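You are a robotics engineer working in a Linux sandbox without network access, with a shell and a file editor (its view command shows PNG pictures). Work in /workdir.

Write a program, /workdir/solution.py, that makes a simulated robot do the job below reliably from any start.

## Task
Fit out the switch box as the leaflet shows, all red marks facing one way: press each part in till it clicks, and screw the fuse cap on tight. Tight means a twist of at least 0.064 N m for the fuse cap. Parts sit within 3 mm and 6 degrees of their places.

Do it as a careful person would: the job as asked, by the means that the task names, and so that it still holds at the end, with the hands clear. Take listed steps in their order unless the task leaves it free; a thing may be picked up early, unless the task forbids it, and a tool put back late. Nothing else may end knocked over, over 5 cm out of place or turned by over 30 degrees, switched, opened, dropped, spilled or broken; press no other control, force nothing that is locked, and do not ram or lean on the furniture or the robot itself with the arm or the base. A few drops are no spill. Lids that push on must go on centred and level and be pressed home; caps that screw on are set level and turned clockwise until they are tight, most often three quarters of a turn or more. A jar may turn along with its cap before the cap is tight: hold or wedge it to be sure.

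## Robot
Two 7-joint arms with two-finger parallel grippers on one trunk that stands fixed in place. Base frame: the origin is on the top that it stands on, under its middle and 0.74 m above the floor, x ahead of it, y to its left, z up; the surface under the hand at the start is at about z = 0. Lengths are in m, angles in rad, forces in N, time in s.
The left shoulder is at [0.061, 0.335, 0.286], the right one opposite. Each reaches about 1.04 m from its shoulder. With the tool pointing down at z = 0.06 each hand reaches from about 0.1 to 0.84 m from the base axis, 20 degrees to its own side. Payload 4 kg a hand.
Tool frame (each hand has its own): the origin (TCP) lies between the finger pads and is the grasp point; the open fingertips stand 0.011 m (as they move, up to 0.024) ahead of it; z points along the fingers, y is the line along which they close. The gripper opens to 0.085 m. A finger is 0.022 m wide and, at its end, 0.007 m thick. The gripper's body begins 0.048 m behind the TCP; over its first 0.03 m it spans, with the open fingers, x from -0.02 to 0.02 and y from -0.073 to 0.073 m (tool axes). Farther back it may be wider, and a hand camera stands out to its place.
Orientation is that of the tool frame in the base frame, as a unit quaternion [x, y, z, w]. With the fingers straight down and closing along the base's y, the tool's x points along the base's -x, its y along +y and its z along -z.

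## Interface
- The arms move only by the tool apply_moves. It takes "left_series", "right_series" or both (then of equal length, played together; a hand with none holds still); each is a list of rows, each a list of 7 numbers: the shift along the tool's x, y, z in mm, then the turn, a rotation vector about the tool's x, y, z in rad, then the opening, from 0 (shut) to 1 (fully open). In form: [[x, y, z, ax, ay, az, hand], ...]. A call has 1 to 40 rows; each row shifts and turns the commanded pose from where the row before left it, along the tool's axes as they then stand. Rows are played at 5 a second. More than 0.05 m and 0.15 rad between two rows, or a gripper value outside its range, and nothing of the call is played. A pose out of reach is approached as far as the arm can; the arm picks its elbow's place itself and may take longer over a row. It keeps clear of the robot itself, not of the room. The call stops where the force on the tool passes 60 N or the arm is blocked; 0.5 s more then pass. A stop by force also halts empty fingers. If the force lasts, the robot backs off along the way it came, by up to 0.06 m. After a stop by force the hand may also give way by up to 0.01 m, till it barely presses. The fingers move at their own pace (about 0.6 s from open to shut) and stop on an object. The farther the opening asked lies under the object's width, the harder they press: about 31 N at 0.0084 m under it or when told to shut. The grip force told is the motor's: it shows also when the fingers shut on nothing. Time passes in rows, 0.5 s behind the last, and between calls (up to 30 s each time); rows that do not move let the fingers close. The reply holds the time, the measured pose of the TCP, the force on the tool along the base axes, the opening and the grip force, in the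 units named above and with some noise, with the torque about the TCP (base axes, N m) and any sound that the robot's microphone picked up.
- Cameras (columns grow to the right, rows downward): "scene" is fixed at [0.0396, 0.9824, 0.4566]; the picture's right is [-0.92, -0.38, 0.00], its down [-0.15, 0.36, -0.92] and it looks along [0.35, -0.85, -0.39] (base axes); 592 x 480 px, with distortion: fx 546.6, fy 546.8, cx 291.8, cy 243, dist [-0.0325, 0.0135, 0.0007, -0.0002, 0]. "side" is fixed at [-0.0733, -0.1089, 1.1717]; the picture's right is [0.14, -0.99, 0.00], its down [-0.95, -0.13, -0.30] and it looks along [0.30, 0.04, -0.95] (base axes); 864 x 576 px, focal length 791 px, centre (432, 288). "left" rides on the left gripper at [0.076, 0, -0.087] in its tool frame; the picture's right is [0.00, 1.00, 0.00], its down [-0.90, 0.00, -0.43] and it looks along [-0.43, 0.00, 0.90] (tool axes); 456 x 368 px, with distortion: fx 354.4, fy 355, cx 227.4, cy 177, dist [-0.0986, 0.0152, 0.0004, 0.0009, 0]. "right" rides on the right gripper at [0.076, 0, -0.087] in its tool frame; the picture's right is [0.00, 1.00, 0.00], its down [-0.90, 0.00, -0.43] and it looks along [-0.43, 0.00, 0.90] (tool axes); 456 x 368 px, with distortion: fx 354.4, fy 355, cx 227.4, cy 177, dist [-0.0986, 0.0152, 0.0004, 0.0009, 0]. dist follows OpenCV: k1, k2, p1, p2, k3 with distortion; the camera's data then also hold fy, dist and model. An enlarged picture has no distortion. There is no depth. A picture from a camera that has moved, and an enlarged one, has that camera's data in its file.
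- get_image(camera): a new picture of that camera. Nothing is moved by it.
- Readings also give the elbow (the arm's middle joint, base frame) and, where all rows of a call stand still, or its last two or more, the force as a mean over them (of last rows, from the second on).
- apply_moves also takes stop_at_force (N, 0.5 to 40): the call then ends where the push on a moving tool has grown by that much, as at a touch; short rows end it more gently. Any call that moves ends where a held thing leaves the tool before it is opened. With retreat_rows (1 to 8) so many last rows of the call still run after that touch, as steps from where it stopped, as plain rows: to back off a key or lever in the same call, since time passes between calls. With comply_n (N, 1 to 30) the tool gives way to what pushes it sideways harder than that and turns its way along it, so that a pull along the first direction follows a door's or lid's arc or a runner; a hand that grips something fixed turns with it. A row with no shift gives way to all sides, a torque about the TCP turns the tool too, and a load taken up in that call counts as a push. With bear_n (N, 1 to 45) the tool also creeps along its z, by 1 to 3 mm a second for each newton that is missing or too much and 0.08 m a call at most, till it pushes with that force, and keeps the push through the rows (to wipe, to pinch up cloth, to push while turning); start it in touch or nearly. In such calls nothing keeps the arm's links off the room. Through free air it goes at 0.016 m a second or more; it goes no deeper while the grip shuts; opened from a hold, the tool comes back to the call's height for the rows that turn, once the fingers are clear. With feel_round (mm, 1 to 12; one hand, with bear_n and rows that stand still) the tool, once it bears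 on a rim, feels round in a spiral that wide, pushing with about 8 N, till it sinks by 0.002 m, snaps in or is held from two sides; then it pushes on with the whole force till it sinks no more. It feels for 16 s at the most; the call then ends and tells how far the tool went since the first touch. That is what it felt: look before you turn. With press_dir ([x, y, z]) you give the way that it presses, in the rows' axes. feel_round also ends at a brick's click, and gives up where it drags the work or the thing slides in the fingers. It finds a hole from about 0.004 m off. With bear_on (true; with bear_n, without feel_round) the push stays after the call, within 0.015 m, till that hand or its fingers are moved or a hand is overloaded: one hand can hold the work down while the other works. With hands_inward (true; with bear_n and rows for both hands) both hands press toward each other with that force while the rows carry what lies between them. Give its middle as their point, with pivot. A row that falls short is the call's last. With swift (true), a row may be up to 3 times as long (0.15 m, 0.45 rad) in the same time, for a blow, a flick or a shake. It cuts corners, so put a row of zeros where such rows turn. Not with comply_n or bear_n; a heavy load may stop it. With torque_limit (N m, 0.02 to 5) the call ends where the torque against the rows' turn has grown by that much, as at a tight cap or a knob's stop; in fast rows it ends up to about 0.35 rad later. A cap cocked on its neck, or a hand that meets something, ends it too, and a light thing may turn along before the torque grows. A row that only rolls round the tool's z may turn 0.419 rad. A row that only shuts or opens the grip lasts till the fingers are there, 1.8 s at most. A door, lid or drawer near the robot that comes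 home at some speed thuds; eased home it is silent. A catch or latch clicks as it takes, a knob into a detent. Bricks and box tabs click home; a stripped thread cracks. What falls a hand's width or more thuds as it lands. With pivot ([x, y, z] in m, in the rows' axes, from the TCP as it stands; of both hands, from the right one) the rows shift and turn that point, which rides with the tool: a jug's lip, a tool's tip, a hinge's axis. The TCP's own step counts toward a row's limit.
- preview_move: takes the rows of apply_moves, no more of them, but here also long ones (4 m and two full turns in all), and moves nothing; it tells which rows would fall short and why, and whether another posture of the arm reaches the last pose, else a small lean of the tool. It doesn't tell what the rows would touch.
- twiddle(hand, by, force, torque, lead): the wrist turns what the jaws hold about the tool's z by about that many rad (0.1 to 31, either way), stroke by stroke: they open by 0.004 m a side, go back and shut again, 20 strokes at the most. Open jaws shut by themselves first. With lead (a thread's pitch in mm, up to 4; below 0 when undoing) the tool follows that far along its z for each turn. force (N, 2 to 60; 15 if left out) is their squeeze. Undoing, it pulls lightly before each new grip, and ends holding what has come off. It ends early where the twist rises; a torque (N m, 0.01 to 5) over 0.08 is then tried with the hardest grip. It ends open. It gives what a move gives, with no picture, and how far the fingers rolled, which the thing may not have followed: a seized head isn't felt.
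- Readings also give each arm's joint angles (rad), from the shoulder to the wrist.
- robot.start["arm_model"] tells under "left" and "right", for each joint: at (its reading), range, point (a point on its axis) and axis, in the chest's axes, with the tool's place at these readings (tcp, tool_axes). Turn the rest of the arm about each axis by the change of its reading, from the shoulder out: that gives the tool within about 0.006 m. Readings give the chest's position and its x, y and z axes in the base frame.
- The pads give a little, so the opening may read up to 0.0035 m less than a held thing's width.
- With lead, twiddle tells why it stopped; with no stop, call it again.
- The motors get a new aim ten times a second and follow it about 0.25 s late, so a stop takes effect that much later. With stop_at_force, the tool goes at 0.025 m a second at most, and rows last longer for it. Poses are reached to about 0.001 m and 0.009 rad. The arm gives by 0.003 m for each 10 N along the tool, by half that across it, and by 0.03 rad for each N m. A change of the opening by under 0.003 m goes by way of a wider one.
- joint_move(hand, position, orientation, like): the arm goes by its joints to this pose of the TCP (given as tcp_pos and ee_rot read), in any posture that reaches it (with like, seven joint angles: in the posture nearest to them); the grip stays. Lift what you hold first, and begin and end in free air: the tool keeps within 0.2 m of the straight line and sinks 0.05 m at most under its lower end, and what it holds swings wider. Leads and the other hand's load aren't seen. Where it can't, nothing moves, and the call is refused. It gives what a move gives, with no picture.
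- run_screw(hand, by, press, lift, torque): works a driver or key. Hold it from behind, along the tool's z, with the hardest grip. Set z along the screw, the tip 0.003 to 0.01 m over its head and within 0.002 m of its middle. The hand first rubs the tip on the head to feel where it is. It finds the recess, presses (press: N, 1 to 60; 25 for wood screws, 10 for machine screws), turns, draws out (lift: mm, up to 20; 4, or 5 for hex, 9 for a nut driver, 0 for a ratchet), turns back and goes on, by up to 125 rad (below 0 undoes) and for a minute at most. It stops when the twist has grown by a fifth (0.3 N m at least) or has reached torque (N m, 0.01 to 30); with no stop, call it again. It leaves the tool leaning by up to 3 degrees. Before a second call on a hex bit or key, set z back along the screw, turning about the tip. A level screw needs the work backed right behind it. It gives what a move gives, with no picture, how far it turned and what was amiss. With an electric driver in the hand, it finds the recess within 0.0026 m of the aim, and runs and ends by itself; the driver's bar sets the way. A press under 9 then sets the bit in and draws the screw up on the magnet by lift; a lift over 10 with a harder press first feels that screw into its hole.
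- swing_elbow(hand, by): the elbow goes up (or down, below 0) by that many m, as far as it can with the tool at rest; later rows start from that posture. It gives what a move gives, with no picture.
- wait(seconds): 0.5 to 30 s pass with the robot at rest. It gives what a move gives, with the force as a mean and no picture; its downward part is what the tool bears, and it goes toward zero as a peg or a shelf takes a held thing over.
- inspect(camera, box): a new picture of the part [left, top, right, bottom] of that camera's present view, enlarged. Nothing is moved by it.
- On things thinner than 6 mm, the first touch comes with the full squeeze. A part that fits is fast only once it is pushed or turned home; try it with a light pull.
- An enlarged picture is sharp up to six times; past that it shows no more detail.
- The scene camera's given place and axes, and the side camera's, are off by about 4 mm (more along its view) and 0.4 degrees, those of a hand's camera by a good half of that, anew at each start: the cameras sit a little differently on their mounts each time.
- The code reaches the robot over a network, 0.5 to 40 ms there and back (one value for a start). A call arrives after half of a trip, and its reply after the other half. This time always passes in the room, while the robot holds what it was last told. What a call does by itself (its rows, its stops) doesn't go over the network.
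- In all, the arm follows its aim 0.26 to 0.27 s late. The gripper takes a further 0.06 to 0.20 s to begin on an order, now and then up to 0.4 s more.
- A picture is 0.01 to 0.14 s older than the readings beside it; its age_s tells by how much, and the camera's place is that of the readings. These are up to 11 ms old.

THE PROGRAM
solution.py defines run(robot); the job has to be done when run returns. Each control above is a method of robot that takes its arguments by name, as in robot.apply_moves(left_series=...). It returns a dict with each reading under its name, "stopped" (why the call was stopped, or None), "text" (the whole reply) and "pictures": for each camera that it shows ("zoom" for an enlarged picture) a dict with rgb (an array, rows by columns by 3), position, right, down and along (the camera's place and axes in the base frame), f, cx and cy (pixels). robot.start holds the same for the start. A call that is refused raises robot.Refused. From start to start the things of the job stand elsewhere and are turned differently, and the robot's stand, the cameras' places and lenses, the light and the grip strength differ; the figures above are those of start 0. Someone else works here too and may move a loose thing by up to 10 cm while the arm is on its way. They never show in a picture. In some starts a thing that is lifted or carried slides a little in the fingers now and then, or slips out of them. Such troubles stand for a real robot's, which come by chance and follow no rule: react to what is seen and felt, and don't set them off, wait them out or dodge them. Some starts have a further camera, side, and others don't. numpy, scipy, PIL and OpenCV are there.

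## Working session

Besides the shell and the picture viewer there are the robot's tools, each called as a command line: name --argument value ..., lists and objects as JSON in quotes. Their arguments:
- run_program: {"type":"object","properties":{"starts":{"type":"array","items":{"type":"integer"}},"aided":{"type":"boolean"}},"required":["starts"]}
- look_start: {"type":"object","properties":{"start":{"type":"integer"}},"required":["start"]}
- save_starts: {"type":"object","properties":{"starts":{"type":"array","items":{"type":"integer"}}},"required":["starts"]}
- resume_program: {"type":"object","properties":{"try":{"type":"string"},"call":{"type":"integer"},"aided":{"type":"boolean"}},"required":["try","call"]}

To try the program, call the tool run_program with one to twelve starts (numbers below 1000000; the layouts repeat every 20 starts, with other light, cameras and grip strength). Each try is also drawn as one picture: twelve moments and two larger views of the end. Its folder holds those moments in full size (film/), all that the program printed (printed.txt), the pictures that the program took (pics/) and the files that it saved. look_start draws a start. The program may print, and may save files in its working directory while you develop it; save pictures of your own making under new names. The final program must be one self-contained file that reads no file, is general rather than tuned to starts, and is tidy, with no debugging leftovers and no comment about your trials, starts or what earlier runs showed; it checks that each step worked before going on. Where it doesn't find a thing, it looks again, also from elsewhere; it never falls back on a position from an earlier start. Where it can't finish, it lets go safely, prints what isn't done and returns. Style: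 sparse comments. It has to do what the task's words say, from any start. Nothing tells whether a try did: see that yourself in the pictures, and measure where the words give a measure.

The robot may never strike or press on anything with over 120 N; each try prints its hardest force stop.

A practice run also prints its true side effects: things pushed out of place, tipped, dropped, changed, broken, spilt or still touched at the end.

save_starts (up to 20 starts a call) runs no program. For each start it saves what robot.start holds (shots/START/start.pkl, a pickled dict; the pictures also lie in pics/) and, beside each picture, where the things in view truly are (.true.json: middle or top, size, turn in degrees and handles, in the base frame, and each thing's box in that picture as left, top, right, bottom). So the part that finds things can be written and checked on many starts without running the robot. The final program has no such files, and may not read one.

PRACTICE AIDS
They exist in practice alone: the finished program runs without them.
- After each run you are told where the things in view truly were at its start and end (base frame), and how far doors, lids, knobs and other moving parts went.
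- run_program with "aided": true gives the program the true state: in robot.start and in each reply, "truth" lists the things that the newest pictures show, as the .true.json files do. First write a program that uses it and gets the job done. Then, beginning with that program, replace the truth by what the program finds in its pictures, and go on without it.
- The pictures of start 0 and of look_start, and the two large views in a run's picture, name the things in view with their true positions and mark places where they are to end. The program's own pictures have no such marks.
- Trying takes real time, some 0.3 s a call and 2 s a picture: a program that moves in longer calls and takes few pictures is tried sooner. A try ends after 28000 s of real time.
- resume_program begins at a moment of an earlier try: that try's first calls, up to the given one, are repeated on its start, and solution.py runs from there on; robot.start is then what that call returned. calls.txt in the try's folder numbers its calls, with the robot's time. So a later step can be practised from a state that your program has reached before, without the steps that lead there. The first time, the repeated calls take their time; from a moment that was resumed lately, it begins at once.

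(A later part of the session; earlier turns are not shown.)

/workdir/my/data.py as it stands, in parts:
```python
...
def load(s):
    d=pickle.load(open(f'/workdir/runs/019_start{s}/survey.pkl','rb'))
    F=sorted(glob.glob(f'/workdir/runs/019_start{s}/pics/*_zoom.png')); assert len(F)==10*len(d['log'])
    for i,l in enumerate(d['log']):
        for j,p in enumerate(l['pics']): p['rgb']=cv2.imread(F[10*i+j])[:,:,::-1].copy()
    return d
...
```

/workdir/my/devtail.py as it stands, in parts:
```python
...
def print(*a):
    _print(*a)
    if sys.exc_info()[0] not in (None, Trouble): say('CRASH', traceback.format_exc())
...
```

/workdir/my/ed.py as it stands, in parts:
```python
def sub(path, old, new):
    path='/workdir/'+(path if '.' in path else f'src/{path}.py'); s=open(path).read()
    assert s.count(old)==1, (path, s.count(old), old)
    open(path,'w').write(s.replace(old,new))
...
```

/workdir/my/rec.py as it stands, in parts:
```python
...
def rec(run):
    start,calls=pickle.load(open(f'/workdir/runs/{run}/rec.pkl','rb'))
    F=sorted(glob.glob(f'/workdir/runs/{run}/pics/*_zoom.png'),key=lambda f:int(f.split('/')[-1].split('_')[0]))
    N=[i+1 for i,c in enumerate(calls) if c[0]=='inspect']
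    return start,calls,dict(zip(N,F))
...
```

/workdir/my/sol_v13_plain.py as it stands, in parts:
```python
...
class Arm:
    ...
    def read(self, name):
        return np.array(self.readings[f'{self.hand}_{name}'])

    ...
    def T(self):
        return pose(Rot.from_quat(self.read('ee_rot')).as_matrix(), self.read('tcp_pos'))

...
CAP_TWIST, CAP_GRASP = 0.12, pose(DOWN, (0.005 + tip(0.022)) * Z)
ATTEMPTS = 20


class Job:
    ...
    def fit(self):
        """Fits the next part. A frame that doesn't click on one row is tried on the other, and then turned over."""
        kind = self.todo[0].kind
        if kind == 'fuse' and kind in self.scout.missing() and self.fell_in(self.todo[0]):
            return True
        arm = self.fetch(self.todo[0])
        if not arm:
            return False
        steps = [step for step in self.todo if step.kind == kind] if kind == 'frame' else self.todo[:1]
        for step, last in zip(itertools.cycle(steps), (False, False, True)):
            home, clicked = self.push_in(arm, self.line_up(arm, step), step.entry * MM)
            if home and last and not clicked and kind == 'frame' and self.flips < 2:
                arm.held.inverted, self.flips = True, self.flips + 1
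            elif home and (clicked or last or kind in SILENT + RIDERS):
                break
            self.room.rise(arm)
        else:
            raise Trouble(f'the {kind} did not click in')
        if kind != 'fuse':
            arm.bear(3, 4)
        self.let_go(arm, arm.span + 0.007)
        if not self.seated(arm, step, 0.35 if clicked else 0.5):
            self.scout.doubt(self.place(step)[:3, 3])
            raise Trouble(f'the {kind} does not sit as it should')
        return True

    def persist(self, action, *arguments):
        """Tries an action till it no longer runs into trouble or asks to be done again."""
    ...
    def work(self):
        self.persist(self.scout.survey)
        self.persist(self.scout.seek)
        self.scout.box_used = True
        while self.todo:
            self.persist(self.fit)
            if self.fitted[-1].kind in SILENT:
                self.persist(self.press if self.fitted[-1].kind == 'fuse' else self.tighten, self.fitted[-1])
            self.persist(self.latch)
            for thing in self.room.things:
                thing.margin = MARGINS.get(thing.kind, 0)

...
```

View /tmp/m.png

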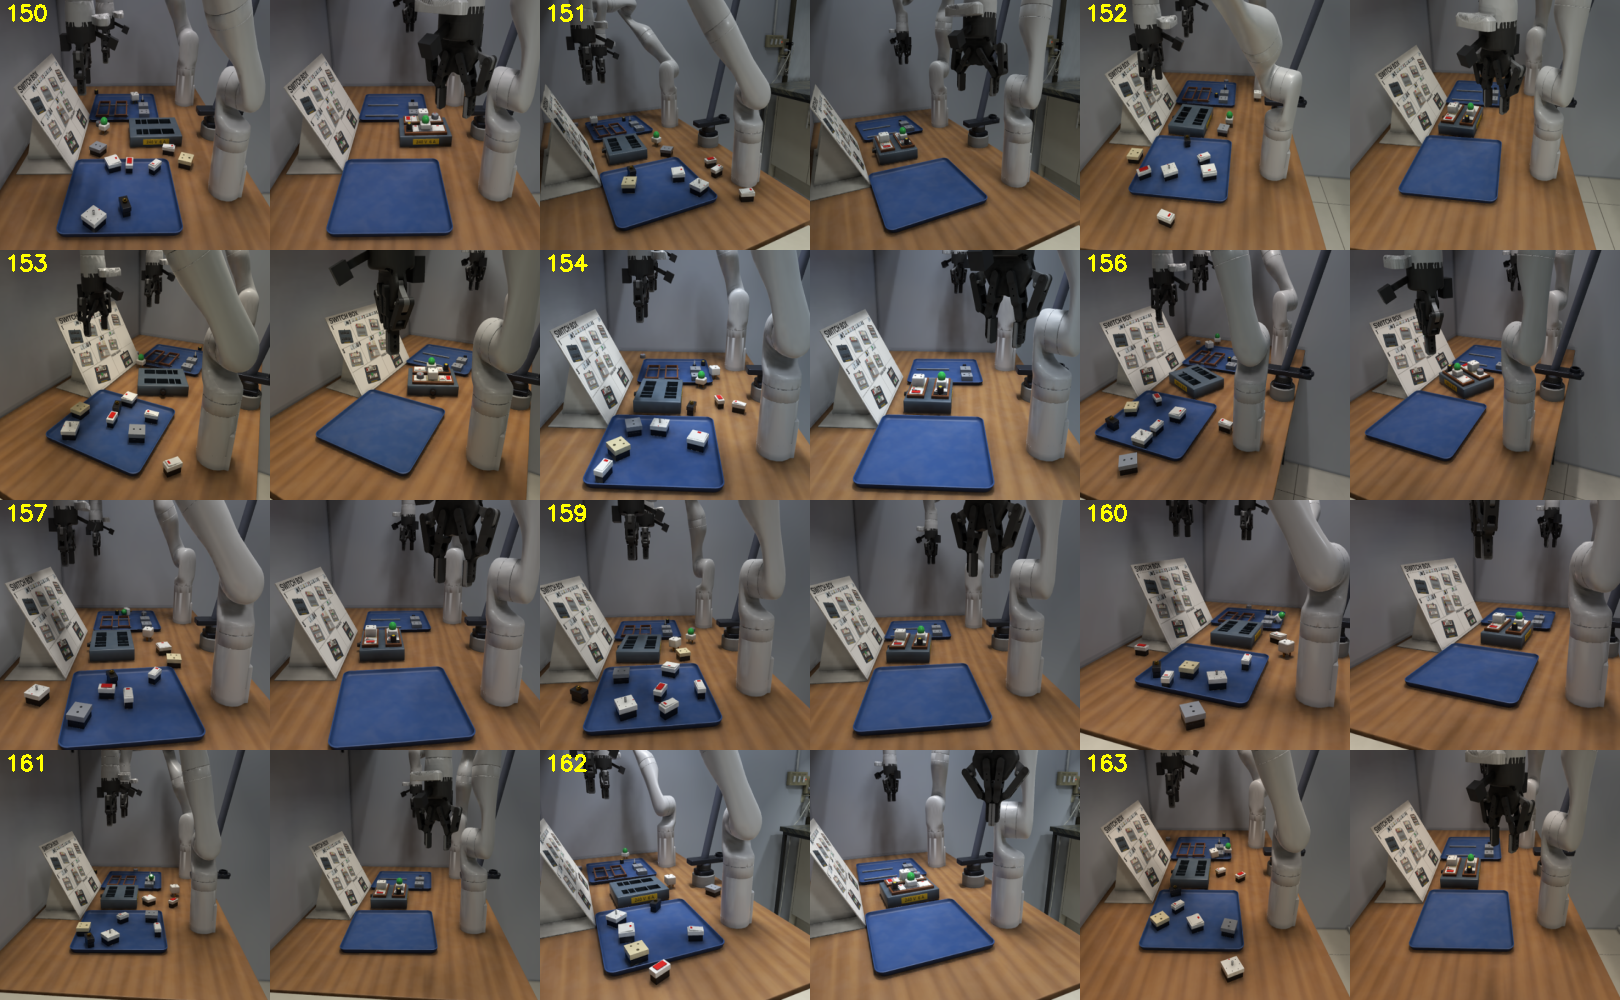

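```bash
cd /workdir/runs/042_start151; ls pics | sed -n '8,20p'; ls pics | tail -4; cat pics/$(ls pics | grep json | sed -n 100p) | head -c 900; cat /workdir/src/see.py
```

```text
000_side.png
005_zoom.json
005_zoom.png
007_zoom.json
007_zoom.png
010_zoom.json
010_zoom.png
012_zoom.json
012_zoom.png
015_zoom.json
015_zoom.png
019_zoom.json
019_zoom.png
995_zoom.json
995_zoom.png
997_zoom.json
997_zoom.png
{"position": [0.5359, -0.0401, 0.3515], "right": [0.2558, -0.9667, 0.0002], "down": [-0.8709, -0.2304, 0.4341], "along": [-0.4196, -0.1112, -0.9009], "f": 329.7, "cx": 227.9, "cy": 180.7, "age_s": 0.036}from hand import *

PARTS = {'pilot lamp': 1, 'narrow switch': 2, 'three-pin socket': 1, 'fan regulator': 1, 'fuse holder': 1, 'two-pin socket': 1,
         'wide switch': 1, 'frame': 2, 'fuse': 1, 'knob': 1, 'fuse cap': 1, 'adaptor': 1, 'night lamp': 1}
FREE = (0.004, 0.004, 0.004, 0.15, 0.15, 0.15)
LEVEL = (0.004, 0.004, 0.003, 1e-4, 1e-4, 0.1)
FINE = (2, 1.2, 0.7, 0.5)
# Extra room that the hands leave round things whose place is only roughly known.
MARGINS = {'leaflet': 0.008}


class Thing:
    def __init__(self, kind, T, fit=1.0, views=()):
        self.kind, self.shape, self.T, self.fit, self.views = kind, SHAPES[kind], T, fit, list(views)
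        plain = kind == 'fuse' and abs(T[2, 2]) < 0.7
        self.sure = fit - 0.1 * plain > (0.8, 0.78 if self.standing else 1, 0.68, 0.63)[len(views)]
        self.worth, self.looks, self.failed, self.inverted = 0, 0, [], False
        self.margin = MARGINS.get(kind, 0)

    @property
    def middle(self):
        return apply(self.T, self.shape.middle)

    @property
    def corners(self):
        return apply(self.T, self.shape.corners)

    @property
    def upright(self):
        return self.T[2, 2] > 0.996

    @property
    def standing(self):
        """Whether it is upright and near the ground, as most parts are."""
        return self.upright and self.T[2, 3] < 0.02

    @property
    def solid(self):
        return self.sure or self.fit > 0.62

    def distance(self, P):
        return self.shape.distance(apply(inv(self.T), P))

    def failures(self, arm, G):
        """How often a grasp like each of G has gone wrong with this arm."""
        return sum((np.abs(self.T @ G - T)[:, :3, :3].max((1, 2)) < 0.3) * 1.0 for by, T in self.failed if by is arm)


def judged(kind, T, views, slack, axes=np.eye(3)):
    """The thing of this kind that fits the pictures best near pose T. A frame's brown is too like wood to count in full."""
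    T = refine(SHAPES[kind], views, T, slack, FINE, axes)
    fit, area, share = verdict(SHAPES[kind], views, T)
    fit *= 1.17 if kind == 'frame' else 1
    thing = Thing(kind, T, fit * min(1, 0.4 + 0.7 * share), views)
    thing.worth = (fit - (0.55 if thing.upright else 0.58)) * area
    return thing


def bare(view):
    wood, blue, brown = (LIKENESS[view.colour, PAINT[p]] for p in ('wood', 'blue', 'brown'))
    seam = np.minimum(*(cv2.dilate(m, np.ones((5, 5))) for m in (wood, blue))) > 0.5
    return seam | (wood + blue > 0.3) & (brown < 0.7)


def unclaimed(view, things):
    free = view.open > 0
    for thing in things:
        if thing.kind != 'tray':
            margin = 0.015 if thing.kind in ('leaflet', 'trunk', 'arm base') else 0.003
            claimed = view.cover(thing.shape, thing.T, 1 + int(margin * view.f / view.eye[2]))
            if thing.kind == 'rack':
                for paint in ('cream', 'red', 'green', 'yellow', 'brown'):
                    claimed &= LIKENESS[view.colour, PAINT[paint]] < 0.95
            free &= ~claimed
    return free


def skin(shape, T, view):
    """Points just under the faces that the view shows, and the share of each."""
    i, area = shape.spots_seen(apply(inv(T), view.eye))
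    return apply(T, shape.spot[i] - 0.0015 * shape.normal[i]), area / max(area.sum(), 1)


def blobs(view, free, framing):
    """Points, a little above the ground, of each patch of the free pixels that is frame-coloured, or else not bare."""
    size = int(np.clip(0.003 * view.f / view.eye[2], 2, 9))
    odd = ~bare(view) & free & ((LIKENESS[view.colour, PAINT['brown']] > 0.7) == framing)
    odd = cv2.morphologyEx(np.uint8(odd), cv2.MORPH_OPEN, np.ones((size, size)))
    _, label = cv2.connectedComponents(cv2.dilate(odd, np.ones((size * (12 if framing else 1),) * 2)))
    label *= odd
    for k in 1 + np.argsort(-np.bincount(label.ravel())[1:]):
        P = view.ground(np.argwhere(label == k)[:, ::-1].astype(float), 0.015)
        if len(P) / view.scale(P.mean(0)) ** 2 > (300 if framing else 50) * MM ** 2:
            yield P


def guesses(views, P, kinds, upright, floors):
    """Kinds and poses of what shows at the points P and rests at one of the heights, the likeliest first."""
    found, view = [], views[-1]
    for kind in kinds:
        shape, step = SHAPES[kind], 0.003 if kind == 'fuse' else 0.008 if kind == 'frame' and not upright else 0.005
        places = np.concatenate([view.ground(view.project(P), z + shape.middle[2]) * (X + Y) + z * Z for z in floors])
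        if kind == 'frame':
            places = (places[::len(places) // 100 + 1, None] + lathe((0.027, 0), (0.027, 0.009), n=16)).reshape(-1, 3)
        places = np.unique((places / [step, step, MM]).round(), axis=0) * [step, step, MM]
        R = turns(shape, step, upright)
        places = np.random.default_rng(0).permutation(places)[:500000 // len(R)]
        T, score = search(shape, views, resting(shape, R, places), step, upright)
        found += [(s / shape.radius, kind, guess) for s, guess in zip(score, T)]
    return [guess[1:] for guess in sorted(found, key=lambda guess: -guess[0])]


def identify(views, P, kinds, new, earlier, floors):
    """The new thing that best explains what shows at the points P, standing if it can be; None if there is none."""
    best = None
    for upright, slack in ((True, LEVEL), (False, FREE)):
        starts = itertools.islice((guess for guess in guesses(views, P, kinds, upright, floors) if new(*guess)), 10)
        things = [thing for thing in (judged(*guess, views, slack) for guess in starts) if new(thing.kind, thing.T)]
        for thing in earlier:
            if thing.upright == upright:
                things.append(judged(thing.kind, thing.T, views, slack))
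                things[-1].worth += 0.03 * abs(things[-1].worth)
        if things:
            top = max(things, key=lambda thing: thing.worth)
            if top.shape.symmetry == 1:
                things += [judged(top.kind, top.T @ pose(rot(Z, k * np.pi / 2)), views, slack) for k in (1, 2, 3)]
            best = max(things + [best] * bool(best), key=lambda thing: thing.worth)
        if best and best.standing and best.fit > 0.8:
            break
    return best


def stripe(T, view):
    """The angle by which the red stripe of the knob at T is turned; 0 if no stripe shows."""
    face = np.dstack(np.mgrid[-12.4:12.5:0.2, -12.4:12.5:0.2]) * MM
    radius = np.linalg.norm(face, axis=2)
    top = apply(T, np.dstack([face, np.full(radius.shape, 0.0169)]))
    redness = np.log(sample(view.rgb, view.project(top)) + 12) @ [1, -0.5, -0.5]
    plain, most = np.percentile(redness[radius < 0.009], [50, 98])
    _, label = cv2.connectedComponents(np.uint8((redness > (plain + most) / 2) & (radius < 0.0124)))
    red = face[label == 1 + np.argmax(np.bincount(label[radius < 0.009], minlength=2)[1:])]
    if most < plain + 0.15 or len(red) < 300:
        return 0
    spreads, axes = np.linalg.eigh(np.cov(red.T))
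    x, y = axes[:, 1] * np.sign(axes[:, 1] @ red.mean(0))
    return np.arctan2(-x, y) * (spreads[1] > 5 * spreads[0])


def overturned(shape, T):
    return T @ pose(rot(X, np.pi), 2 * shape.middle[2] * Z)


def twins(shape, T, rounded=False):
    """The poses in which the shape looks as at T."""
    n = 360 if rounded else shape.symmetry
    return np.array([T @ pose(R) for R in rot(Z, np.arange(n) * 2 * np.pi / n)])
```

```bash
cd /workdir; cat > my/pics.py <<'P'
import cv2,glob,sys,numpy as np,os
run,cols,w=sys.argv[1],int(sys.argv[2]),int(sys.argv[3]); h=int(w*0.8)
L=[l.split() for l in open(f'/workdir/runs/{run}/calls.txt')]
ins=[int(l[0]) for l in L if l[3]=='inspect']; T={int(l[0]):l[1] for l in L}
F=sorted(glob.glob(f'/workdir/runs/{run}/pics/*_zoom.png'),key=lambda f:int(os.path.basename(f).split('_')[0]))
M=dict(zip(ins,F)); out=[]
for c in map(int,sys.argv[4:]):
    c=min(ins,key=lambda i:abs(i-c)); im=cv2.imread(M[c]); s=min(w/im.shape[1],h/im.shape[0]); im=cv2.resize(im,None,fx=s,fy=s,interpolation=cv2.INTER_AREA)
    t=np.zeros((h,w,3),np.uint8); t[:im.shape[0],:im.shape[1]]=im[:h,:w]; cv2.putText(t,f'{c} {T[c]}s',(3,14),0,0.5,(0,255,255),1); out.append(t)
out+=[out[0]*0]*(-len(out)%cols)
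cv2.imwrite('/tmp/m.png',np.vstack([np.hstack(out[i:i+cols]) for i in range(0,len(out),cols)]))
P
python3 - <<'P'
L=[l.split() for l in open('/workdir/runs/042_start151/calls.txt')]
s=''.join({'inspect':'i','joint_move':'J','apply_moves':'a'}.get(l[3],'?') for l in L)
import re
p=[m.start()+1 for m in re.finditer('iiaJ',s) if m.start()>350]
print(p)
open('/tmp/p.txt','w').write(' '.join(map(str,p[:20])))
P
python3 my/pics.py 042_start151 5 320 $(cat /tmp/p.txt)
```

```text
[360, 398, 477, 507, 574, 622, 664, 742, 789, 825, 926, 1041, 1067, 1093, 1196, 1213, 1231, 1370, 1400, 1443, 1494, 1517]
```

View /tmp/m.png

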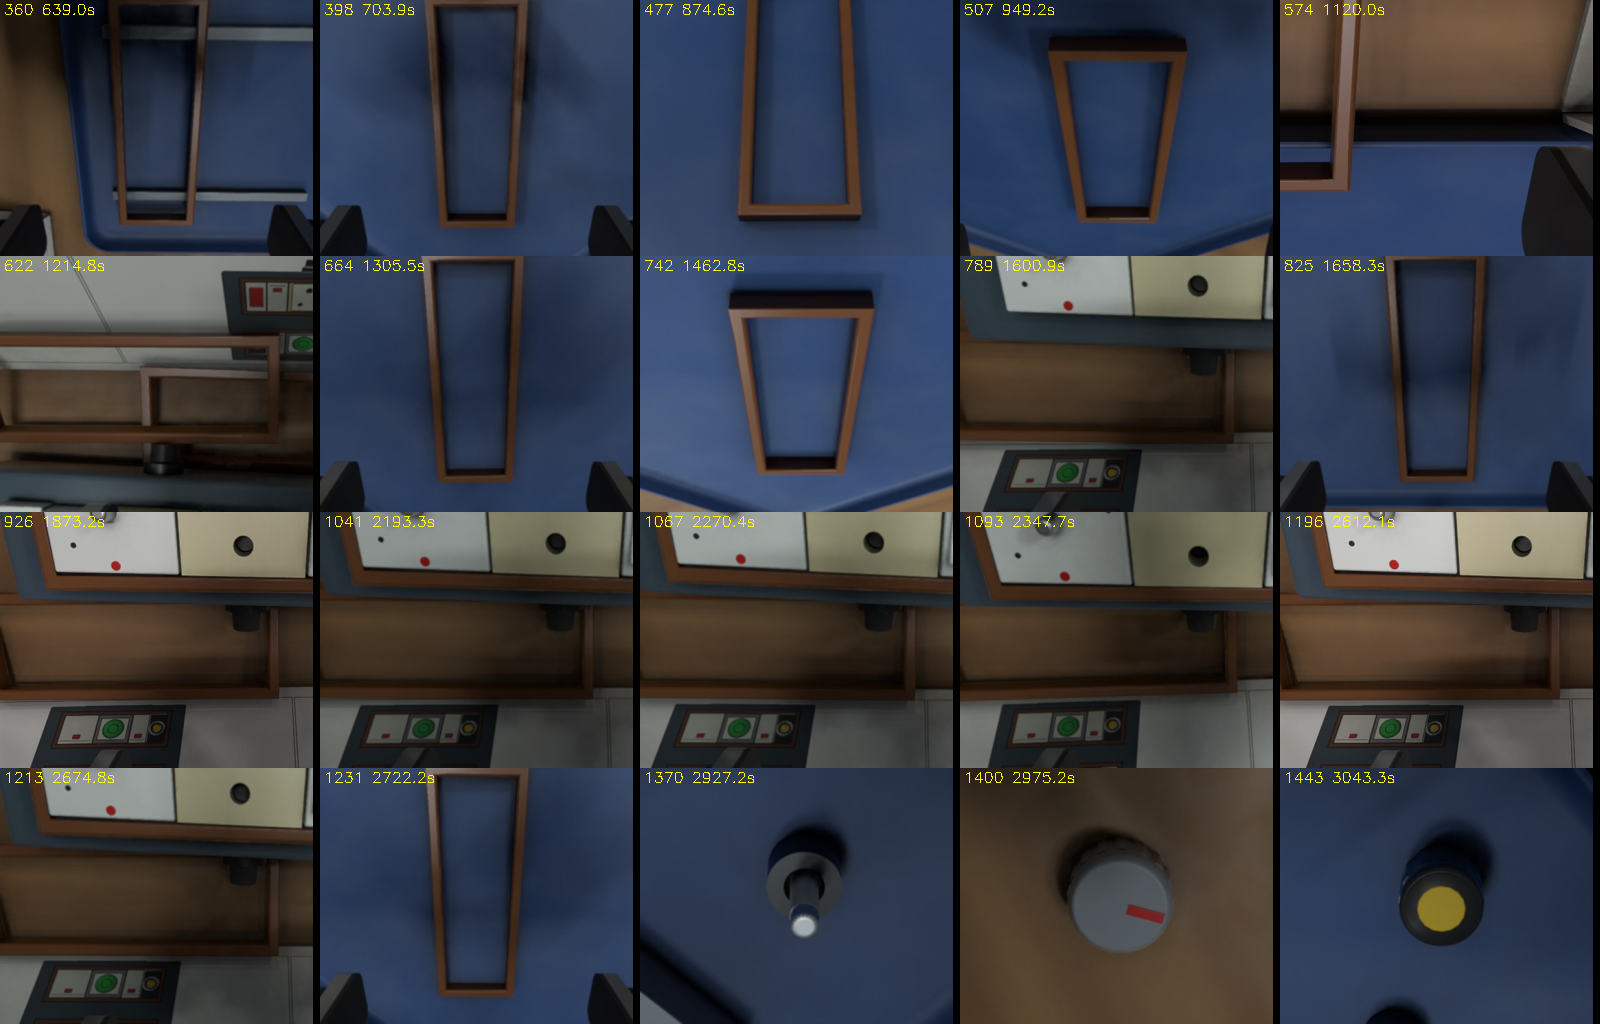

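```bash
cd /workdir/runs; cat 03[6-9]_start*/printed.txt 04[0-2]_start*/printed.txt | grep -v "^ *[0-9]* *[0-9.]* end cpu" | sort | uniq -c | sort -rn | cut -c1-120 | head -50; for d in 03[6-9]_start* 04[0-2]_start*; do n=$(grep -c "slipped" $d/printed.txt); f=$(grep -c "frame slipped" $d/printed.txt); c=$(grep -c "frame did not click" $d/printed.txt); [ $f -gt 0 ] && echo $d slips $n frame $f noclick $c; done
```

```text
     59 The switch box is fitted out.
     18 Trying again: the fingers did not get round the narrow switch.
     14 Trying again: no way to grip the knob.
     12 Trying again: the frame slipped out of the fingers.
      7 Trying again: no clear way.
      5 Trying again: the two-pin socket slipped out of the fingers.
      5     r = f(*a, **k)
      4 Trying again: the knob did not come up in the grip.
      4 Trying again: the frame did not come up in the grip.
      4 Trying again: the frame did not click in.
      4 Trying again: the box was not made out.
      4   File "solution.py", line 2034, in g
      3 Trying again: the three-pin socket did not come up in the grip.
      3 Trying again: the narrow switch did not come up in the grip.
      2 Trying again: the wide switch slipped out of the fingers.
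      2 Trying again: the pilot lamp did not come up in the grip.
      2 Trying again: the night lamp cannot be fitted as it is held.
      2 Trying again: the fuse holder slipped out of the fingers.
      2 Stopped: too many tries.
      2 <run_path>.TimeUp
      2     ~~~~~^^
      2     try: (resumed if robot.start['t'] > 1 else _run)(REC)
      2     stage()
      2     if s.t > STASH.get('progress', 0) + LIMIT: raise TimeUp
      2     if action(*arguments) is not False:
      2        ~~~~~~^^^^^^^^^^^^
      2          ~~~~~~~~~~~~~~~~~~~~~~~~~~~~~~~~~~~~~~~~~~~^^^^^
      2                                                ^^^^^^^^^^^^
      2 
      1 Trying again: the three-pin socket slipped out of the fingers.
      1 Trying again: the night lamp did not click in.
      1 Trying again: the narrow switch slipped out of the fingers.
      1 Trying again: the fuse holder did not come up in the grip.
      1 Trying again: the fuse holder cannot be fitted as it is held.
      1 Trying again: the fuse cap slipped out of the fingers.
      1 Trying again: the fuse cap did not come up in the grip.
      1 Trying again: the fingers did not get round the three-pin socket.
      1 Trying again: the fingers did not get round the pilot lamp.
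      1 Trying again: the fan regulator did not come up in the grip.
      1 Trying again: the adaptor did not come up in the grip.
      1 Trying again: no two-pin socket was found.
      1 Trying again: no fuse holder was found.
      1 Not done: narrow switch, two-pin socket, wide switch, frame, frame, fuse, knob, fuse cap, adaptor, night lamp, t
      1 Not done: making the frame click.
      1 Not done: knob, fuse cap, adaptor, night lamp, tightening the fuse cap.
      1  260  552.0 CRASH Traceback (most recent call last):
      1  240  552.1 CRASH Traceback (most recent call last):
      1   File "solution.py", line 972, in picture
      1   File "solution.py", line 957, in go
      1   File "solution.py", line 909, in call
036_start102 slips 2 frame 2 noclick 2
036_start107 slips 1 frame 1 noclick 0
037_start114 slips 1 frame 1 noclick 0
039_start121 slips 1 frame 1 noclick 0
039_start123 slips 1 frame 1 noclick 0
040_start129 slips 1 frame 1 noclick 0
042_start151 slips 4 frame 4 noclick 2
042_start157 slips 2 frame 1 noclick 0grep: 038_start15/printed.txt: No such file or directory
grep: 038_start15/printed.txt: No such file or directory
grep: 038_start15/printed.txt: No such file or directory
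bash: [: -gt: unary operator expected
```

```bash
cd /workdir/runs; for d in 036_start102 036_start107 037_start114 039_start121 039_start123 040_start129; do echo "== $d"; grep -B7 -A0 "TROUBLE the frame slipped" $d/log.txt | grep -vE " see | box " | cut -c1-250; done
```

```text
== 036_start102
 450  863.5 examined frame -> [ 2.  -4.1  7. ] [0.  0.  0.3]
 454  878.1    apply l {'stop_at_force': 5} [ 337.3 -281.6   33.5] F [-0.4, -1.0, -0.1] gap 0.08 
 456  880.4    apply l {'stop_at_force': 6} [ 335.3 -279.9   45.1] F [-0.8, 0.0, 0.1] gap 0.0588 
 457  881.7 pick True gap 58.8
 459  885.1    joint l  [ 345.4 -194.6  152.6] F [0.6, -0.3, 1.0] gap 0.0438 heard: thud / stopped (left hand): the held thing left the tool; the commanded pose is now the measured one
 459  885.1 TROUBLE the frame slipped out of the fingers
--
 553 1056.3 examined frame -> [25.2 -0.9 65.6] [   0.8 -135.3   -0.6]
 554 1056.3 plan direct right cost 0.4 lean 0 goal [304.4 -19.6  41.6]
 558 1065.7 examined frame -> [ 2.   1.7 -0. ] [-0.   0.   0.1]
 562 1071.1    apply r {'stop_at_force': 5} [ 422.3 -281.8   33.9] F [-0.1, -0.1, 0.1] gap 0.0726 
 564 1073.4    apply r {'stop_at_force': 6} [ 422.4 -281.7   46.5] F [0.0, 0.4, 0.0] gap 0.0588 
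 565 1075.0    apply r  [ 423.3 -284.6  141.5] F [0.2, 0.1, 0.4] gap 0.0441 stopped in row 4 (right hand): the held thing left the tool; the commanded pose is now the measured one
 565 1075.0 TROUBLE the frame slipped out of the fingers
== 036_start107
 310  505.7 plan direct left cost 0.1 lean 0 goal [359.3 160.3  41.9]
 314  512.6 examined frame -> [ 0.4 -1.2 -0. ] [0.  0.  0.2]
 318  517.8    apply l {'stop_at_force': 5} [ 350.2 -133.4   34.4] F [-0.5, 0.7, -0.2] gap 0.0792 
 320  520.3    apply l {'stop_at_force': 6} [ 350.1 -133.3   46.5] F [-0.3, -0.3, -0.4] gap 0.0585 
 321  521.7 pick True gap 58.5
 322  524.3    joint l  [386.2  -1.9 153.3] F [2.1, 1.8, -0.3] gap 0.044 stopped (left hand): the held thing left the tool; the commanded pose is now the measured one
 322  524.3 TROUBLE the frame slipped out of the fingers
== 037_start114
 263  442.0 == frame
 263  442.0 plan direct right cost 0.1 lean 0 goal [432.8  46.   42.4]
 267  446.6 examined frame -> [-0.1 -0.2 -0. ] [-0. -0. -0.]
 271  451.9    apply r {'stop_at_force': 5} [ 359.5 -211.6   34.5] F [-0.2, 0.5, 0.4] gap 0.079 
 273  454.3    apply r {'stop_at_force': 6} [ 359.9 -210.6   45.8] F [0.5, 0.9, 0.0] gap 0.059 
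 274  456.1    apply r  [ 357.8 -212.   150. ] F [0.3, -0.2, -0.7] gap 0.0441 heard: thud / stopped in row 4 (right hand): the held thing left the tool; the commanded pose is now the measured one
 274  456.1 TROUBLE the frame slipped out of the fingers
== 039_start121
 284  479.7 examined frame -> [-0.   0.1 -0.1] [-0. -0. -0.]
 288  487.4    apply r {'stop_at_force': 5} [ 383.6 -182.3   33.6] F [0.2, 0.2, 0.9] gap 0.0794 
 290  489.6    apply r {'stop_at_force': 6} [ 385.4 -181.1   46.3] F [0.2, 0.1, -0.3] gap 0.0586 
 291  491.0 pick True gap 58.6
 292  492.9    joint r  [442.3 -24.  152.5] F [-1.6, 1.5, -1.4] gap 0.044 stopped (right hand): the held thing left the tool; the commanded pose is now the measured one
 292  492.9 TROUBLE the frame slipped out of the fingers
== 039_start123
 302  516.1 == frame
 302  516.1 plan direct left cost 0.3 lean 0 goal [355.   42.5  41.9]
 306  521.8 examined frame -> [ 0.5 -2.6 -0. ] [ 0.  -0.  -0.6]
 310  526.8    apply l {'stop_at_force': 5} [ 471.6 -231.6   34. ] F [0.2, -0.1, 0.1] gap 0.0799 
 312  528.9    apply l {'stop_at_force': 6} [ 471.4 -231.4   47.2] F [-0.6, 0.1, -0.3] gap 0.059 
 313  530.1    apply l  [ 468.9 -230.3  107. ] F [-0.8, 0.6, -1.8] gap 0.0439 stopped in row 4 (left hand): the held thing left the tool; the commanded pose is now the measured one
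 313  530.1 TROUBLE the frame slipped out of the fingers
== 040_start129
 290  503.0 == frame
 290  503.0 plan direct right cost 0.1 lean 0 goal [301.8  63.5  42.1]
 294  508.0 examined frame -> [-0.2  0.2  0. ] [0.  0.  0.1]
 298  513.6    apply r {'stop_at_force': 5} [ 388.1 -230.    34. ] F [-0.1, 0.3, 0.5] gap 0.08 
 300  516.1    apply r {'stop_at_force': 6} [ 387.6 -230.2   45.9] F [1.1, 0.6, -0.9] gap 0.0586 
 301  517.6    apply r  [ 386.9 -230.5  142.8] F [-0.9, -0.4, 0.4] gap 0.044 heard: thud / stopped in row 4 (right hand): the held thing left the tool; the commanded pose is now the measured one
 301  517.6 TROUBLE the frame slipped out of the fingers
```

```bash
cd /workdir; python3 - <<'P'
import pickle,glob,numpy as np,re
np.set_printoptions(precision=1,suppress=True,linewidth=200)
for d in sorted(glob.glob('runs/03[6-9]_start*')+glob.glob('runs/04[01]_start*')):
    try: log=open(d+'/log.txt').read().splitlines()
    except: continue
    sl=[(int(l.split()[0]),l.split('TROUBLE the ')[1].split(' slipped')[0]) for l in log if 'slipped' in l and 'TROUBLE' in l]
    if not sl: continue
    st,calls=pickle.load(open(d+'/rec.pkl','rb'))
    for n,kind in sl:
        out=[]
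        for name,k,r in calls[n-4:n]:
            if isinstance(r,str) or name=='inspect': out.append(name[:4]); continue
            h=k.get('hand') or ('left' if 'left_series' in k else 'right')
            out.append(f"{name[:4]} t{r['t']:.1f} g{r[h+'_finger_gap']*1000:.1f} F{r[h+'_grasp_force']:.0f} z{r[h+'_tcp_pos'][2]*1000:.0f}")
        print(d[5:],kind,' | '.join(out))
P
```

```text
036_start102 frame appl t880.4 g58.8 F33 z45 | appl t881.7 g58.8 F33 z146 | join t882.5 g52.7 F0 z326 | join t885.1 g43.8 F0 z153
036_start102 frame appl t1071.1 g72.6 F0 z34 | appl t1072.2 g58.8 F33 z34 | appl t1073.4 g58.8 F33 z46 | appl t1075.0 g44.1 F0 z142
036_start104 two-pin socket appl t398.7 g64.6 F0 z47 | appl t399.8 g44.7 F35 z46 | appl t401.2 g44.7 F35 z59 | appl t402.7 g30.0 F0 z169
036_start104 two-pin socket appl t432.1 g65.2 F0 z31 | appl t433.0 g45.4 F35 z31 | appl t434.4 g45.4 F35 z43 | appl t435.7 g30.2 F0 z154
036_start104 two-pin socket appl t556.5 g65.3 F0 z43 | appl t557.6 g44.8 F35 z43 | appl t558.8 g44.8 F35 z55 | appl t560.3 g30.4 F0 z168
036_start104 two-pin socket appl t852.2 g65.3 F0 z30 | appl t853.3 g45.2 F35 z31 | appl t854.5 g45.2 F35 z42 | appl t856.0 g30.5 F0 z160
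036_start107 frame appl t518.9 g58.5 F20 z34 | appl t520.3 g58.5 F21 z46 | appl t521.7 g58.5 F21 z149 | join t524.3 g44.0 F0 z153
037_start112 wide switch appl t446.1 g65.3 F0 z47 | appl t447.3 g45.2 F33 z47 | appl t448.4 g45.2 F32 z59 | appl t449.7 g30.5 F0 z170
037_start114 frame appl t451.9 g79.0 F0 z34 | appl t453.1 g59.0 F43 z35 | appl t454.3 g59.0 F42 z46 | appl t456.1 g44.1 F0 z150
039_start121 frame appl t488.5 g58.6 F43 z34 | appl t489.6 g58.6 F43 z46 | appl t491.0 g58.6 F43 z149 | join t492.9 g44.0 F0 z152
039_start123 frame appl t526.8 g79.9 F0 z34 | appl t527.7 g59.0 F38 z34 | appl t528.9 g59.0 F38 z47 | appl t530.1 g43.9 F0 z107
039_start135 wide switch appl t589.1 g44.9 F36 z47 | appl t590.4 g44.9 F36 z58 | appl t591.7 g44.9 F36 z166 | join t596.5 g30.0 F0 z173
040_start129 frame appl t513.6 g80.0 F0 z34 | appl t514.7 g58.6 F39 z34 | appl t516.1 g58.6 F39 z46 | appl t517.6 g44.0 F0 z143
040_start139 fuse cap appl t672.0 g21.4 F34 z44 | appl t673.1 g21.4 F34 z56 | appl t674.5 g20.8 F34 z168 | join t677.0 g7.2 F0 z182
041_start149 narrow switch appl t227.2 g65.0 F0 z46 | appl t228.3 g45.2 F34 z46 | appl t229.4 g45.2 F34 z59 | appl t230.8 g30.1 F0 z167
```

```bash
cd /workdir/my; python3 - <<'P'
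from ed import *
sub('job',"ATTEMPTS = 20\n","ATTEMPTS, FLIPS = 30, 4\n")
sub('job',"kind == 'frame' and self.flips < 2:","kind == 'frame' and self.flips < FLIPS:")
sub('job',"""        while self.todo:
            self.persist(self.fit)
""","""        while self.todo:
            self.flips = 0
            self.persist(self.fit)
""")
P
cd ..; my/mk.sh; diff my/sol_v13_plain.py solution.py; cat src/find.py src/hand.py src/kin.py
```

```text
1774c1774
< ATTEMPTS = 20
---
> ATTEMPTS, FLIPS = 30, 4
2026c2026
<             if home and last and not clicked and kind == 'frame' and self.flips < 2:
---
>             if home and last and not clicked and kind == 'frame' and self.flips < FLIPS:
2056a2057
>             self.flips = 0
from parts import *

_k = np.arange(120) + 0.5
DIRECTIONS = np.c_[np.sqrt(1 - (1 - _k / 60) ** 2)[:, None] * np.c_[np.cos(2.39996 * _k), np.sin(2.39996 * _k)], 1 - _k / 60]
SPOTS, EDGES, EDGE_WIDTH = 50, 70, 5
# Paints of the small features that tell parts apart.
MARKS = [PAINT[name] + steep for name in ('red', 'yellow', 'hole') for steep in (0, 1)] + [PAINT['brass']]


def spread(weights, n):
    return np.searchsorted(np.cumsum(weights), (np.arange(n) + 0.5) / n * weights.sum())


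def template(shape, k):
    """Rows of point, normal or tangent, paint and weight for the shape as seen from direction k."""
    if k not in shape.templates:
        eye = shape.middle + 0.5 * DIRECTIONS[k]
        (i, area), j = shape.spots_seen(eye), shape.edges_seen(eye)
        length = shape.length[j] * np.linalg.norm(np.cross(shape.tangent[j], DIRECTIONS[k]), axis=1)
        i, j = i[spread(area, SPOTS)], j[spread(length, EDGES)]
        spots = np.c_[shape.spot[i], shape.normal[i], shape.paint[i], np.full(SPOTS, area.sum() / SPOTS)]
        edges = np.c_[shape.point[j], shape.tangent[j], np.zeros(EDGES), np.full(EDGES, EDGE_WIDTH * length.sum() / EDGES)]
        shape.templates[k] = np.r_[spots, edges].astype(np.float32)
    return shape.templates[k]


def rate(shape, view, T, blur):
    """Evidence in mm2 for each of the poses T."""
    if len(T) > 5000:
        return np.concatenate([rate(shape, view, some, blur) for some in np.array_split(T, len(T) // 4000 + 1)])
    halvings = int(np.clip(round(np.log2(0.5 * blur * view.f / view.eye[2])), 0, 3))
    maps, shrink = view.evidence()[halvings], 0.5 ** halvings
    C = (inv(view.T) @ T).astype(np.float32)
    bins = np.argmax(-np.einsum('nab,na->nb', C[:, :3, :3], C[:, :3, 3] + C[:, :3, :3] @ shape.middle) @ DIRECTIONS.T, axis=1)
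    score = np.zeros(len(T))
    for k in np.unique(bins):
        rows, n = template(shape, k), np.flatnonzero(bins == k)
        R = C[n, :3, :3]
        P = R @ rows[:, :3].T + C[n, :3, 3:]
        xy = P[:, :2] / np.maximum(P[:, 2:], 0.01)
        t = R @ rows[SPOTS:, 3:6].T
        t = t[:, :2] - xy[:, :, SPOTS:] * t[:, 2:]
        layer = np.c_[8 + rows[:SPOTS, 6].astype(int) + (T[n, 2, :3] @ rows[:SPOTS, 3:6].T < 0.5),
                      (np.arctan2(t[:, 1], t[:, 0]) * (8 / np.pi) + 12.5).astype(int) % 8]
        u, v = (np.clip((xy[:, a] * view.f + view.centre[a] + 0.5) * shrink + 1, 0, maps.shape[1 - a] - 1).astype(int)
                for a in (0, 1))
        score[n] = (maps[v, u, layer] @ rows[:, 7] - NEUTRAL * rows[:, 7].sum()) / 255
    return score


def novelty(shape, view, T):
    """How much speaks for the shape at T that nothing known accounts for; 0 if nothing does."""
    rows = template(shape, np.argmax(DIRECTIONS @ (apply(inv(T), view.eye) - shape.middle)))
    return rate(shape, view, T[None], 0.002)[0] / rows[:, 7].sum()


def distinct(shape, T, score, count):
    x = T[:, :3, 0]
    side = {1: x, 2: 0.5 * (x[:, :, None] * x[:, None]).reshape(-1, 9)}.get(shape.symmetry, x[:, :0])
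    key = np.c_[(T[:, :3, :3] @ shape.middle + T[:, :3, 3]) / shape.radius, T[:, :3, 2], side]
    score, kept = score.copy(), []
    while len(kept) < count and score.max() > -np.inf:
        kept.append(np.argmax(score))
        score[np.linalg.norm(key - key[kept[-1]], axis=1) < 0.6] = -np.inf
    return T[kept]


def search(shape, views, T, step, upright, count=6):
    """The best few poses near the given ones, which lie about a step apart."""
    rng = np.random.default_rng(0)
    score = sum(rate(shape, v, T, step) for v in views)
    T = distinct(shape, T, score, count)
    n = 50 if upright else 150
    while step > 1.2 * MM:
        turn = rng.normal(0, min(step / shape.radius, 0.25) * 0.8, (len(T), n, 3)) * (Z if upright else 1)
        shift = rng.normal(0, step * 0.6, (len(T), n, 3)) * (X + Y)
        shift += rng.normal(0, step * (not upright), (len(T), n, 1)) * unit(views[-1].eye - T[:, None, :3, 3])
        turn[:, 0] = shift[:, 0] = 0
        tries = np.repeat(T[:, None], n, 1)
        tries[..., :3, :3] = Rot.from_rotvec(turn.reshape(-1, 3)).as_matrix().reshape(len(T), n, 3, 3) @ T[:, None, :3, :3]
        tries[..., :3, 3] += shift + (T[:, None, :3, :3] - tries[..., :3, :3]) @ shape.middle
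        step *= 0.7
        score = sum(rate(shape, v, tries.reshape(-1, 4, 4), step) for v in views).reshape(len(T), n)
        T = tries[np.arange(len(T)), score.argmax(1)]
    order = np.argsort(-score.max(1))
    return T[order], score.max(1)[order]


def turns(shape, step, upright):
    """Orientations that move the shape's far corners by about a step from one to the next."""
    n = int(np.clip(np.pi * shape.radius / step, 12, 40)) // 4 * 4
    spins = rot(Z, np.arange(max(n // shape.symmetry, 1)) * 2 * np.pi / n)
    if upright:
        return spins
    if shape is SHAPES['frame']:
        leans = rot(Y, np.arange(-3, 4) * 0.14)[:, None] @ rot(X, np.arange(-4, 5) * 0.29)
        return (spins[:, None, None] @ leans).reshape(-1, 3, 3)
    ups = DIRECTIONS[::3]
    leans = Rot.from_rotvec(unit(np.cross(Z, ups)) * np.arccos(ups[:, 2:])).as_matrix()
    return (leans[:, None] @ rot(Z, np.arange(12 // shape.symmetry) * np.pi / 6)).reshape(-1, 3, 3)


def resting(shape, R, places):
    """Poses with each orientation, resting at each place."""
    T = np.tile(np.eye(4), (len(R), len(places), 1, 1))
    T[..., :3, :3] = R[:, None]
    T[..., :3, 3] = places - np.c_[(R @ shape.middle)[:, :2], (R[:, 2] @ shape.corners.T).min(1)][:, None]
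    return T.reshape(-1, 4, 4)


def verdict(shape, views, T):
    """How well the pictures bear out outline, paint and marks, from 0 to 1; the area seen in mm2; and its share of the whole."""
    edges, length = support(shape, views, T)
    seen, whole = [], 0
    for view in views:
        i, area = shape.spots_seen(apply(inv(T), view.eye))
        P = apply(T, shape.spot[i])
        steep = shape.normal[i] @ T[2, :3] < 0.5
        area = area * np.where(steep, 0.5, 1)
        whole += area.sum()
        seen.append((area * view.shows(P), view.pick(view.colour, P), shape.paint[i] + steep))
    area, colour, paint = map(np.concatenate, zip(*seen))
    likeness = LIKENESS[colour, paint]
    marks = area * np.isin(paint, MARKS)
    lacking = max(1 - 2 * (marks @ likeness + 5) / (marks.sum() + 10), 0)
    fit = (edges + area @ likeness / max(area.sum(), 1)) / 2 * (1 - 0.25 * lacking)
    return fit, area.sum() + EDGE_WIDTH * length, area.sum() / max(whole, 1)


CELL = 0.004
GROUND = np.dstack(np.meshgrid(np.arange(-0.2, 1, CELL), np.arange(-1.1, 1.1, CELL), 0, indexing='ij')).reshape(300, -1, 3)
FLAT = (0.01, 0.01, 1e-4, 1e-4, 1e-4, 0.1)
BOX_SEEN = 0.45


def chart(views, paint, z=0):
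    """For each view and ground cell: 1 where that paint shows at height z, -1 where another does, else 0."""
    return np.array([v.pick(np.where(LIKENESS[v.colour, PAINT[paint]] > 0.5, 1, -1) * v.open, GROUND + z * Z) for v in views])


def patches(mask, least):
    mask = cv2.morphologyEx(np.uint8(mask), cv2.MORPH_OPEN, np.ones((3, 3)))
    _, label, stats, _ = cv2.connectedComponentsWithStats(mask)
    return [GROUND[label == k] for k in 1 + np.argsort(-stats[1:, 4]) if stats[k, 4] * CELL ** 2 > least]


def wood_colour(views):
    """The colour in which the pictures show the table, the one large warm thing in them."""
    rgb = np.concatenate([view.raw[::4, ::4].reshape(-1, 3) for view in views])
    warmth = np.log((rgb[:, 0] + 12.0) / (rgb[:, 2] + 12.0))
    return np.median(rgb[warmth > np.percentile(warmth, 90) - 0.15], axis=0)


def find_table(views):
    top = (chart(views, 'wood') > 0).any(0) | (chart(views, 'blue') > 0).any(0)
    cells = patches(top, 0)[0][:, :2]
    return np.percentile(cells, [0.1, 99.9], axis=0), top


def find_leaflet(views, table, top):
    inside = ((GROUND[..., :2] > table[0]) & (GROUND[..., :2] < table[1])).all(2)
    vote = np.where(top, -2, (chart(views, 'white') > 0).any(0) * inside).astype(np.float32)
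    behind, ahead = (cv2.boxFilter(vote, -1, (round(0.42 / CELL), 10), anchor=(52, k)) for k in (0, 9))
    T = pose(rot(Z, -np.pi / 2), GROUND.reshape(-1, 3)[np.argmax(behind - 0.2 * np.maximum(ahead, -1))])
    return refine(SHAPES['leaflet'], views, T, (0.01, 0.02, 1e-4, 1e-4, 1e-4, 0.03), (12, 8, 5, 3))


def find_trays(views):
    for cells in patches(chart(views, 'blue', 0.014).sum(0) > 0, 0.04):
        centre, size, angle = cv2.minAreaRect(np.float32(cells[:, :2]))
        R = rot(Z, np.radians(angle + 90 * (size[0] > size[1])))
        yield refine(SHAPES['tray'], views, pose(R, [*centre, 0]), FLAT, (3, 2))


def find_box(shape, views, places):
    T = search(shape, views, resting(shape, turns(shape, 0.02, True), places), 0.02, True)[0][0]
    T = [refine(shape, views, T @ pose(R), FLAT, (5, 3, 2, 1)) for R in rot(Z, np.array([0, np.pi]))]
    return max(T, key=lambda T: verdict(shape, views, T)[0])
from find import *

DOWN = np.diag([-1.0, 1, -1])
WIDEST = 0.085


def tip(gap):
    """How far the fingertips stand ahead of the TCP."""
    return np.sqrt(0.05715 ** 2 - (gap / 2 - 0.0049) ** 2) - 0.0325


@functools.lru_cache(None)
def gripper_mm(gap, whole):
    g, t = gap / 2, tip(gap * MM) / MM
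    link = ((g + 2, t - 37.5), (g + 15, t - 32), (g + 32, t - 46), (61 + g / 4, -62), (61 + g / 4, -88), (10, -88), (10, -50))
    finger = [block(22, 6.5, t - 37.5, t, (0, g + 3.25)), block(14, 7, t - 37.5, t - 6.5, (0, g + 10)),
              np.array([(x, y, z) for x in (-18, 18) for y, z in link])]
    body = [block(42, 84, -105, -48), lathe((39, -140), (39, -100), n=12), lathe((48, -250), (48, -140), n=12),
            block(24, 34, -125, -83, (-45, 0)), block(66, 28, -122, -83, (66, 0)), block(44, 86, -170, -136, (56, 0))]
    shape = Shape([(s, 'black') for s in finger + [s * [1, -1, 1] for s in finger] + body * whole], step=10)
    rims = np.array([(x, side * (g + y), t) for x in (-11, -5.5, 0, 5.5, 11) for y in (0, 6.5) for side in (-1, 1)])
    shape.cloud = np.r_[rims * MM, shape.corners, shape.cloud]
    return shape


def gripper(gap, whole=True):
    return gripper_mm(int(round(gap / MM)), whole)


def width(part, grasp):
    """The width of the part where the fingers close on it."""
    x, y, _ = apply(inv(grasp), np.r_[part.shape.corners, part.shape.cloud]).T
    return np.ptp(y[(np.abs(x) < 0.012) & (np.abs(y) < 0.035)])
from geom import *


class Chain:
    """Kinematics of one arm, for many postures at once."""

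    def __init__(self, model, chest):
        self.range = np.array(model['range'])
        self.axis, self.point = np.array(model['axis'], float), np.array(model['point']) + chest
        self.axis /= np.linalg.norm(self.axis, axis=1)[:, None]
        self.tool = pose(Rot.from_matrix(np.array(model['tool_axes']).T).as_matrix(), np.array(model['tcp']) + chest)
        links = self.links(-np.array([model['at']]))[0]
        self.point = np.einsum('jab,jb->ja', links[:, :3, :3], self.point) + links[:, :3, 3]
        self.axis = np.einsum('jab,jb->ja', links[:, :3, :3], self.axis)
        self.tool = links[6] @ self.tool
        self.sign = np.sign(self.axis[:, 1] + self.axis[:, 2])
        self.shoulder = np.r_[self.point[0, :2], self.point[1, 2]]
        self.upper, self.fore, self.hand = np.diff([*self.point[[1, 3, 5], 2], self.tool[2, 3]])

    def links(self, q):
        out, T = np.empty((len(q), 7, 4, 4)), np.eye(4)
        for j in range(7):
            E = np.tile(np.eye(4), (len(q), 1, 1))
            E[:, :3, :3] = rot(self.axis[j], q[:, j])
            E[:, :3, 3] = self.point[j] - E[:, :3, :3] @ self.point[j]
            out[:, j] = T = T @ E
        return out

    def solve(self, T, margin=0.04):
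        """Elbow-up postures for tool poses T, and which of them keep the margin from the joints' limits."""
        w = T[:, :3, 3] - self.hand * T[:, :3, 2] - self.shoulder
        d = np.linalg.norm(w, axis=1)
        a, b = self.upper, self.fore
        q = np.zeros((len(T), 7))
        q[:, 0] = np.arctan2(w[:, 1], w[:, 0])
        q[:, 3] = np.arccos(np.clip((d * d - a * a - b * b) / (2 * a * b), -0.9, 0.99))
        q[:, 1] = np.arccos(w[:, 2] / d) - np.arctan2(b * np.sin(q[:, 3]), a + b * np.cos(q[:, 3]))
        W = (rot(Z, q[:, 0]) @ rot(Y, q[:, 1] + q[:, 3])).transpose(0, 2, 1) @ T[:, :3, :3] @ self.tool[:3, :3].T
        q[:, 4] = np.arctan(W[:, 1, 2] / (W[:, 0, 2] + 1e-12))
        W = rot(Z, -q[:, 4]) @ W
        q[:, 5] = np.arctan2(W[:, 0, 2], W[:, 2, 2])
        q[:, 6] = np.arctan2(W[:, 1, 0], W[:, 1, 1])
        q *= self.sign
        for _ in range(5):
            L = self.links(q)
            now = L[:, 6] @ self.tool
            err = np.c_[T[:, :3, 3] - now[:, :3, 3],
                        0.3 * Rot.from_matrix(T[:, :3, :3] @ now[:, :3, :3].transpose(0, 2, 1)).as_rotvec()]
            ax = np.einsum('njab,jb->nja', L[:, :, :3, :3], self.axis)
            pt = np.einsum('njab,jb->nja', L[:, :, :3, :3], self.point) + L[:, :, :3, 3]
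            J = np.concatenate([np.cross(ax, now[:, None, :3, 3] - pt), 0.3 * ax], 2)
            q += (J @ np.linalg.solve(J.transpose(0, 2, 1) @ J + 1e-5 * np.eye(6), err[..., None]))[..., 0]
        q[:, 6] = (q[:, 6] + np.pi) % (2 * np.pi) - np.pi
        within = (q > self.range[:, 0] + margin) & (q < self.range[:, 1] - margin)
        return q, (np.linalg.norm(err, axis=1) < 1e-3) & within.all(1)
```

```bash
cd /workdir; cp -r src my/src_v14; cp solution.py my/sol_v14_plain.py; python3 -c "import ast;ast.parse(open('solution.py').read())"
```

```text
(no output)
```

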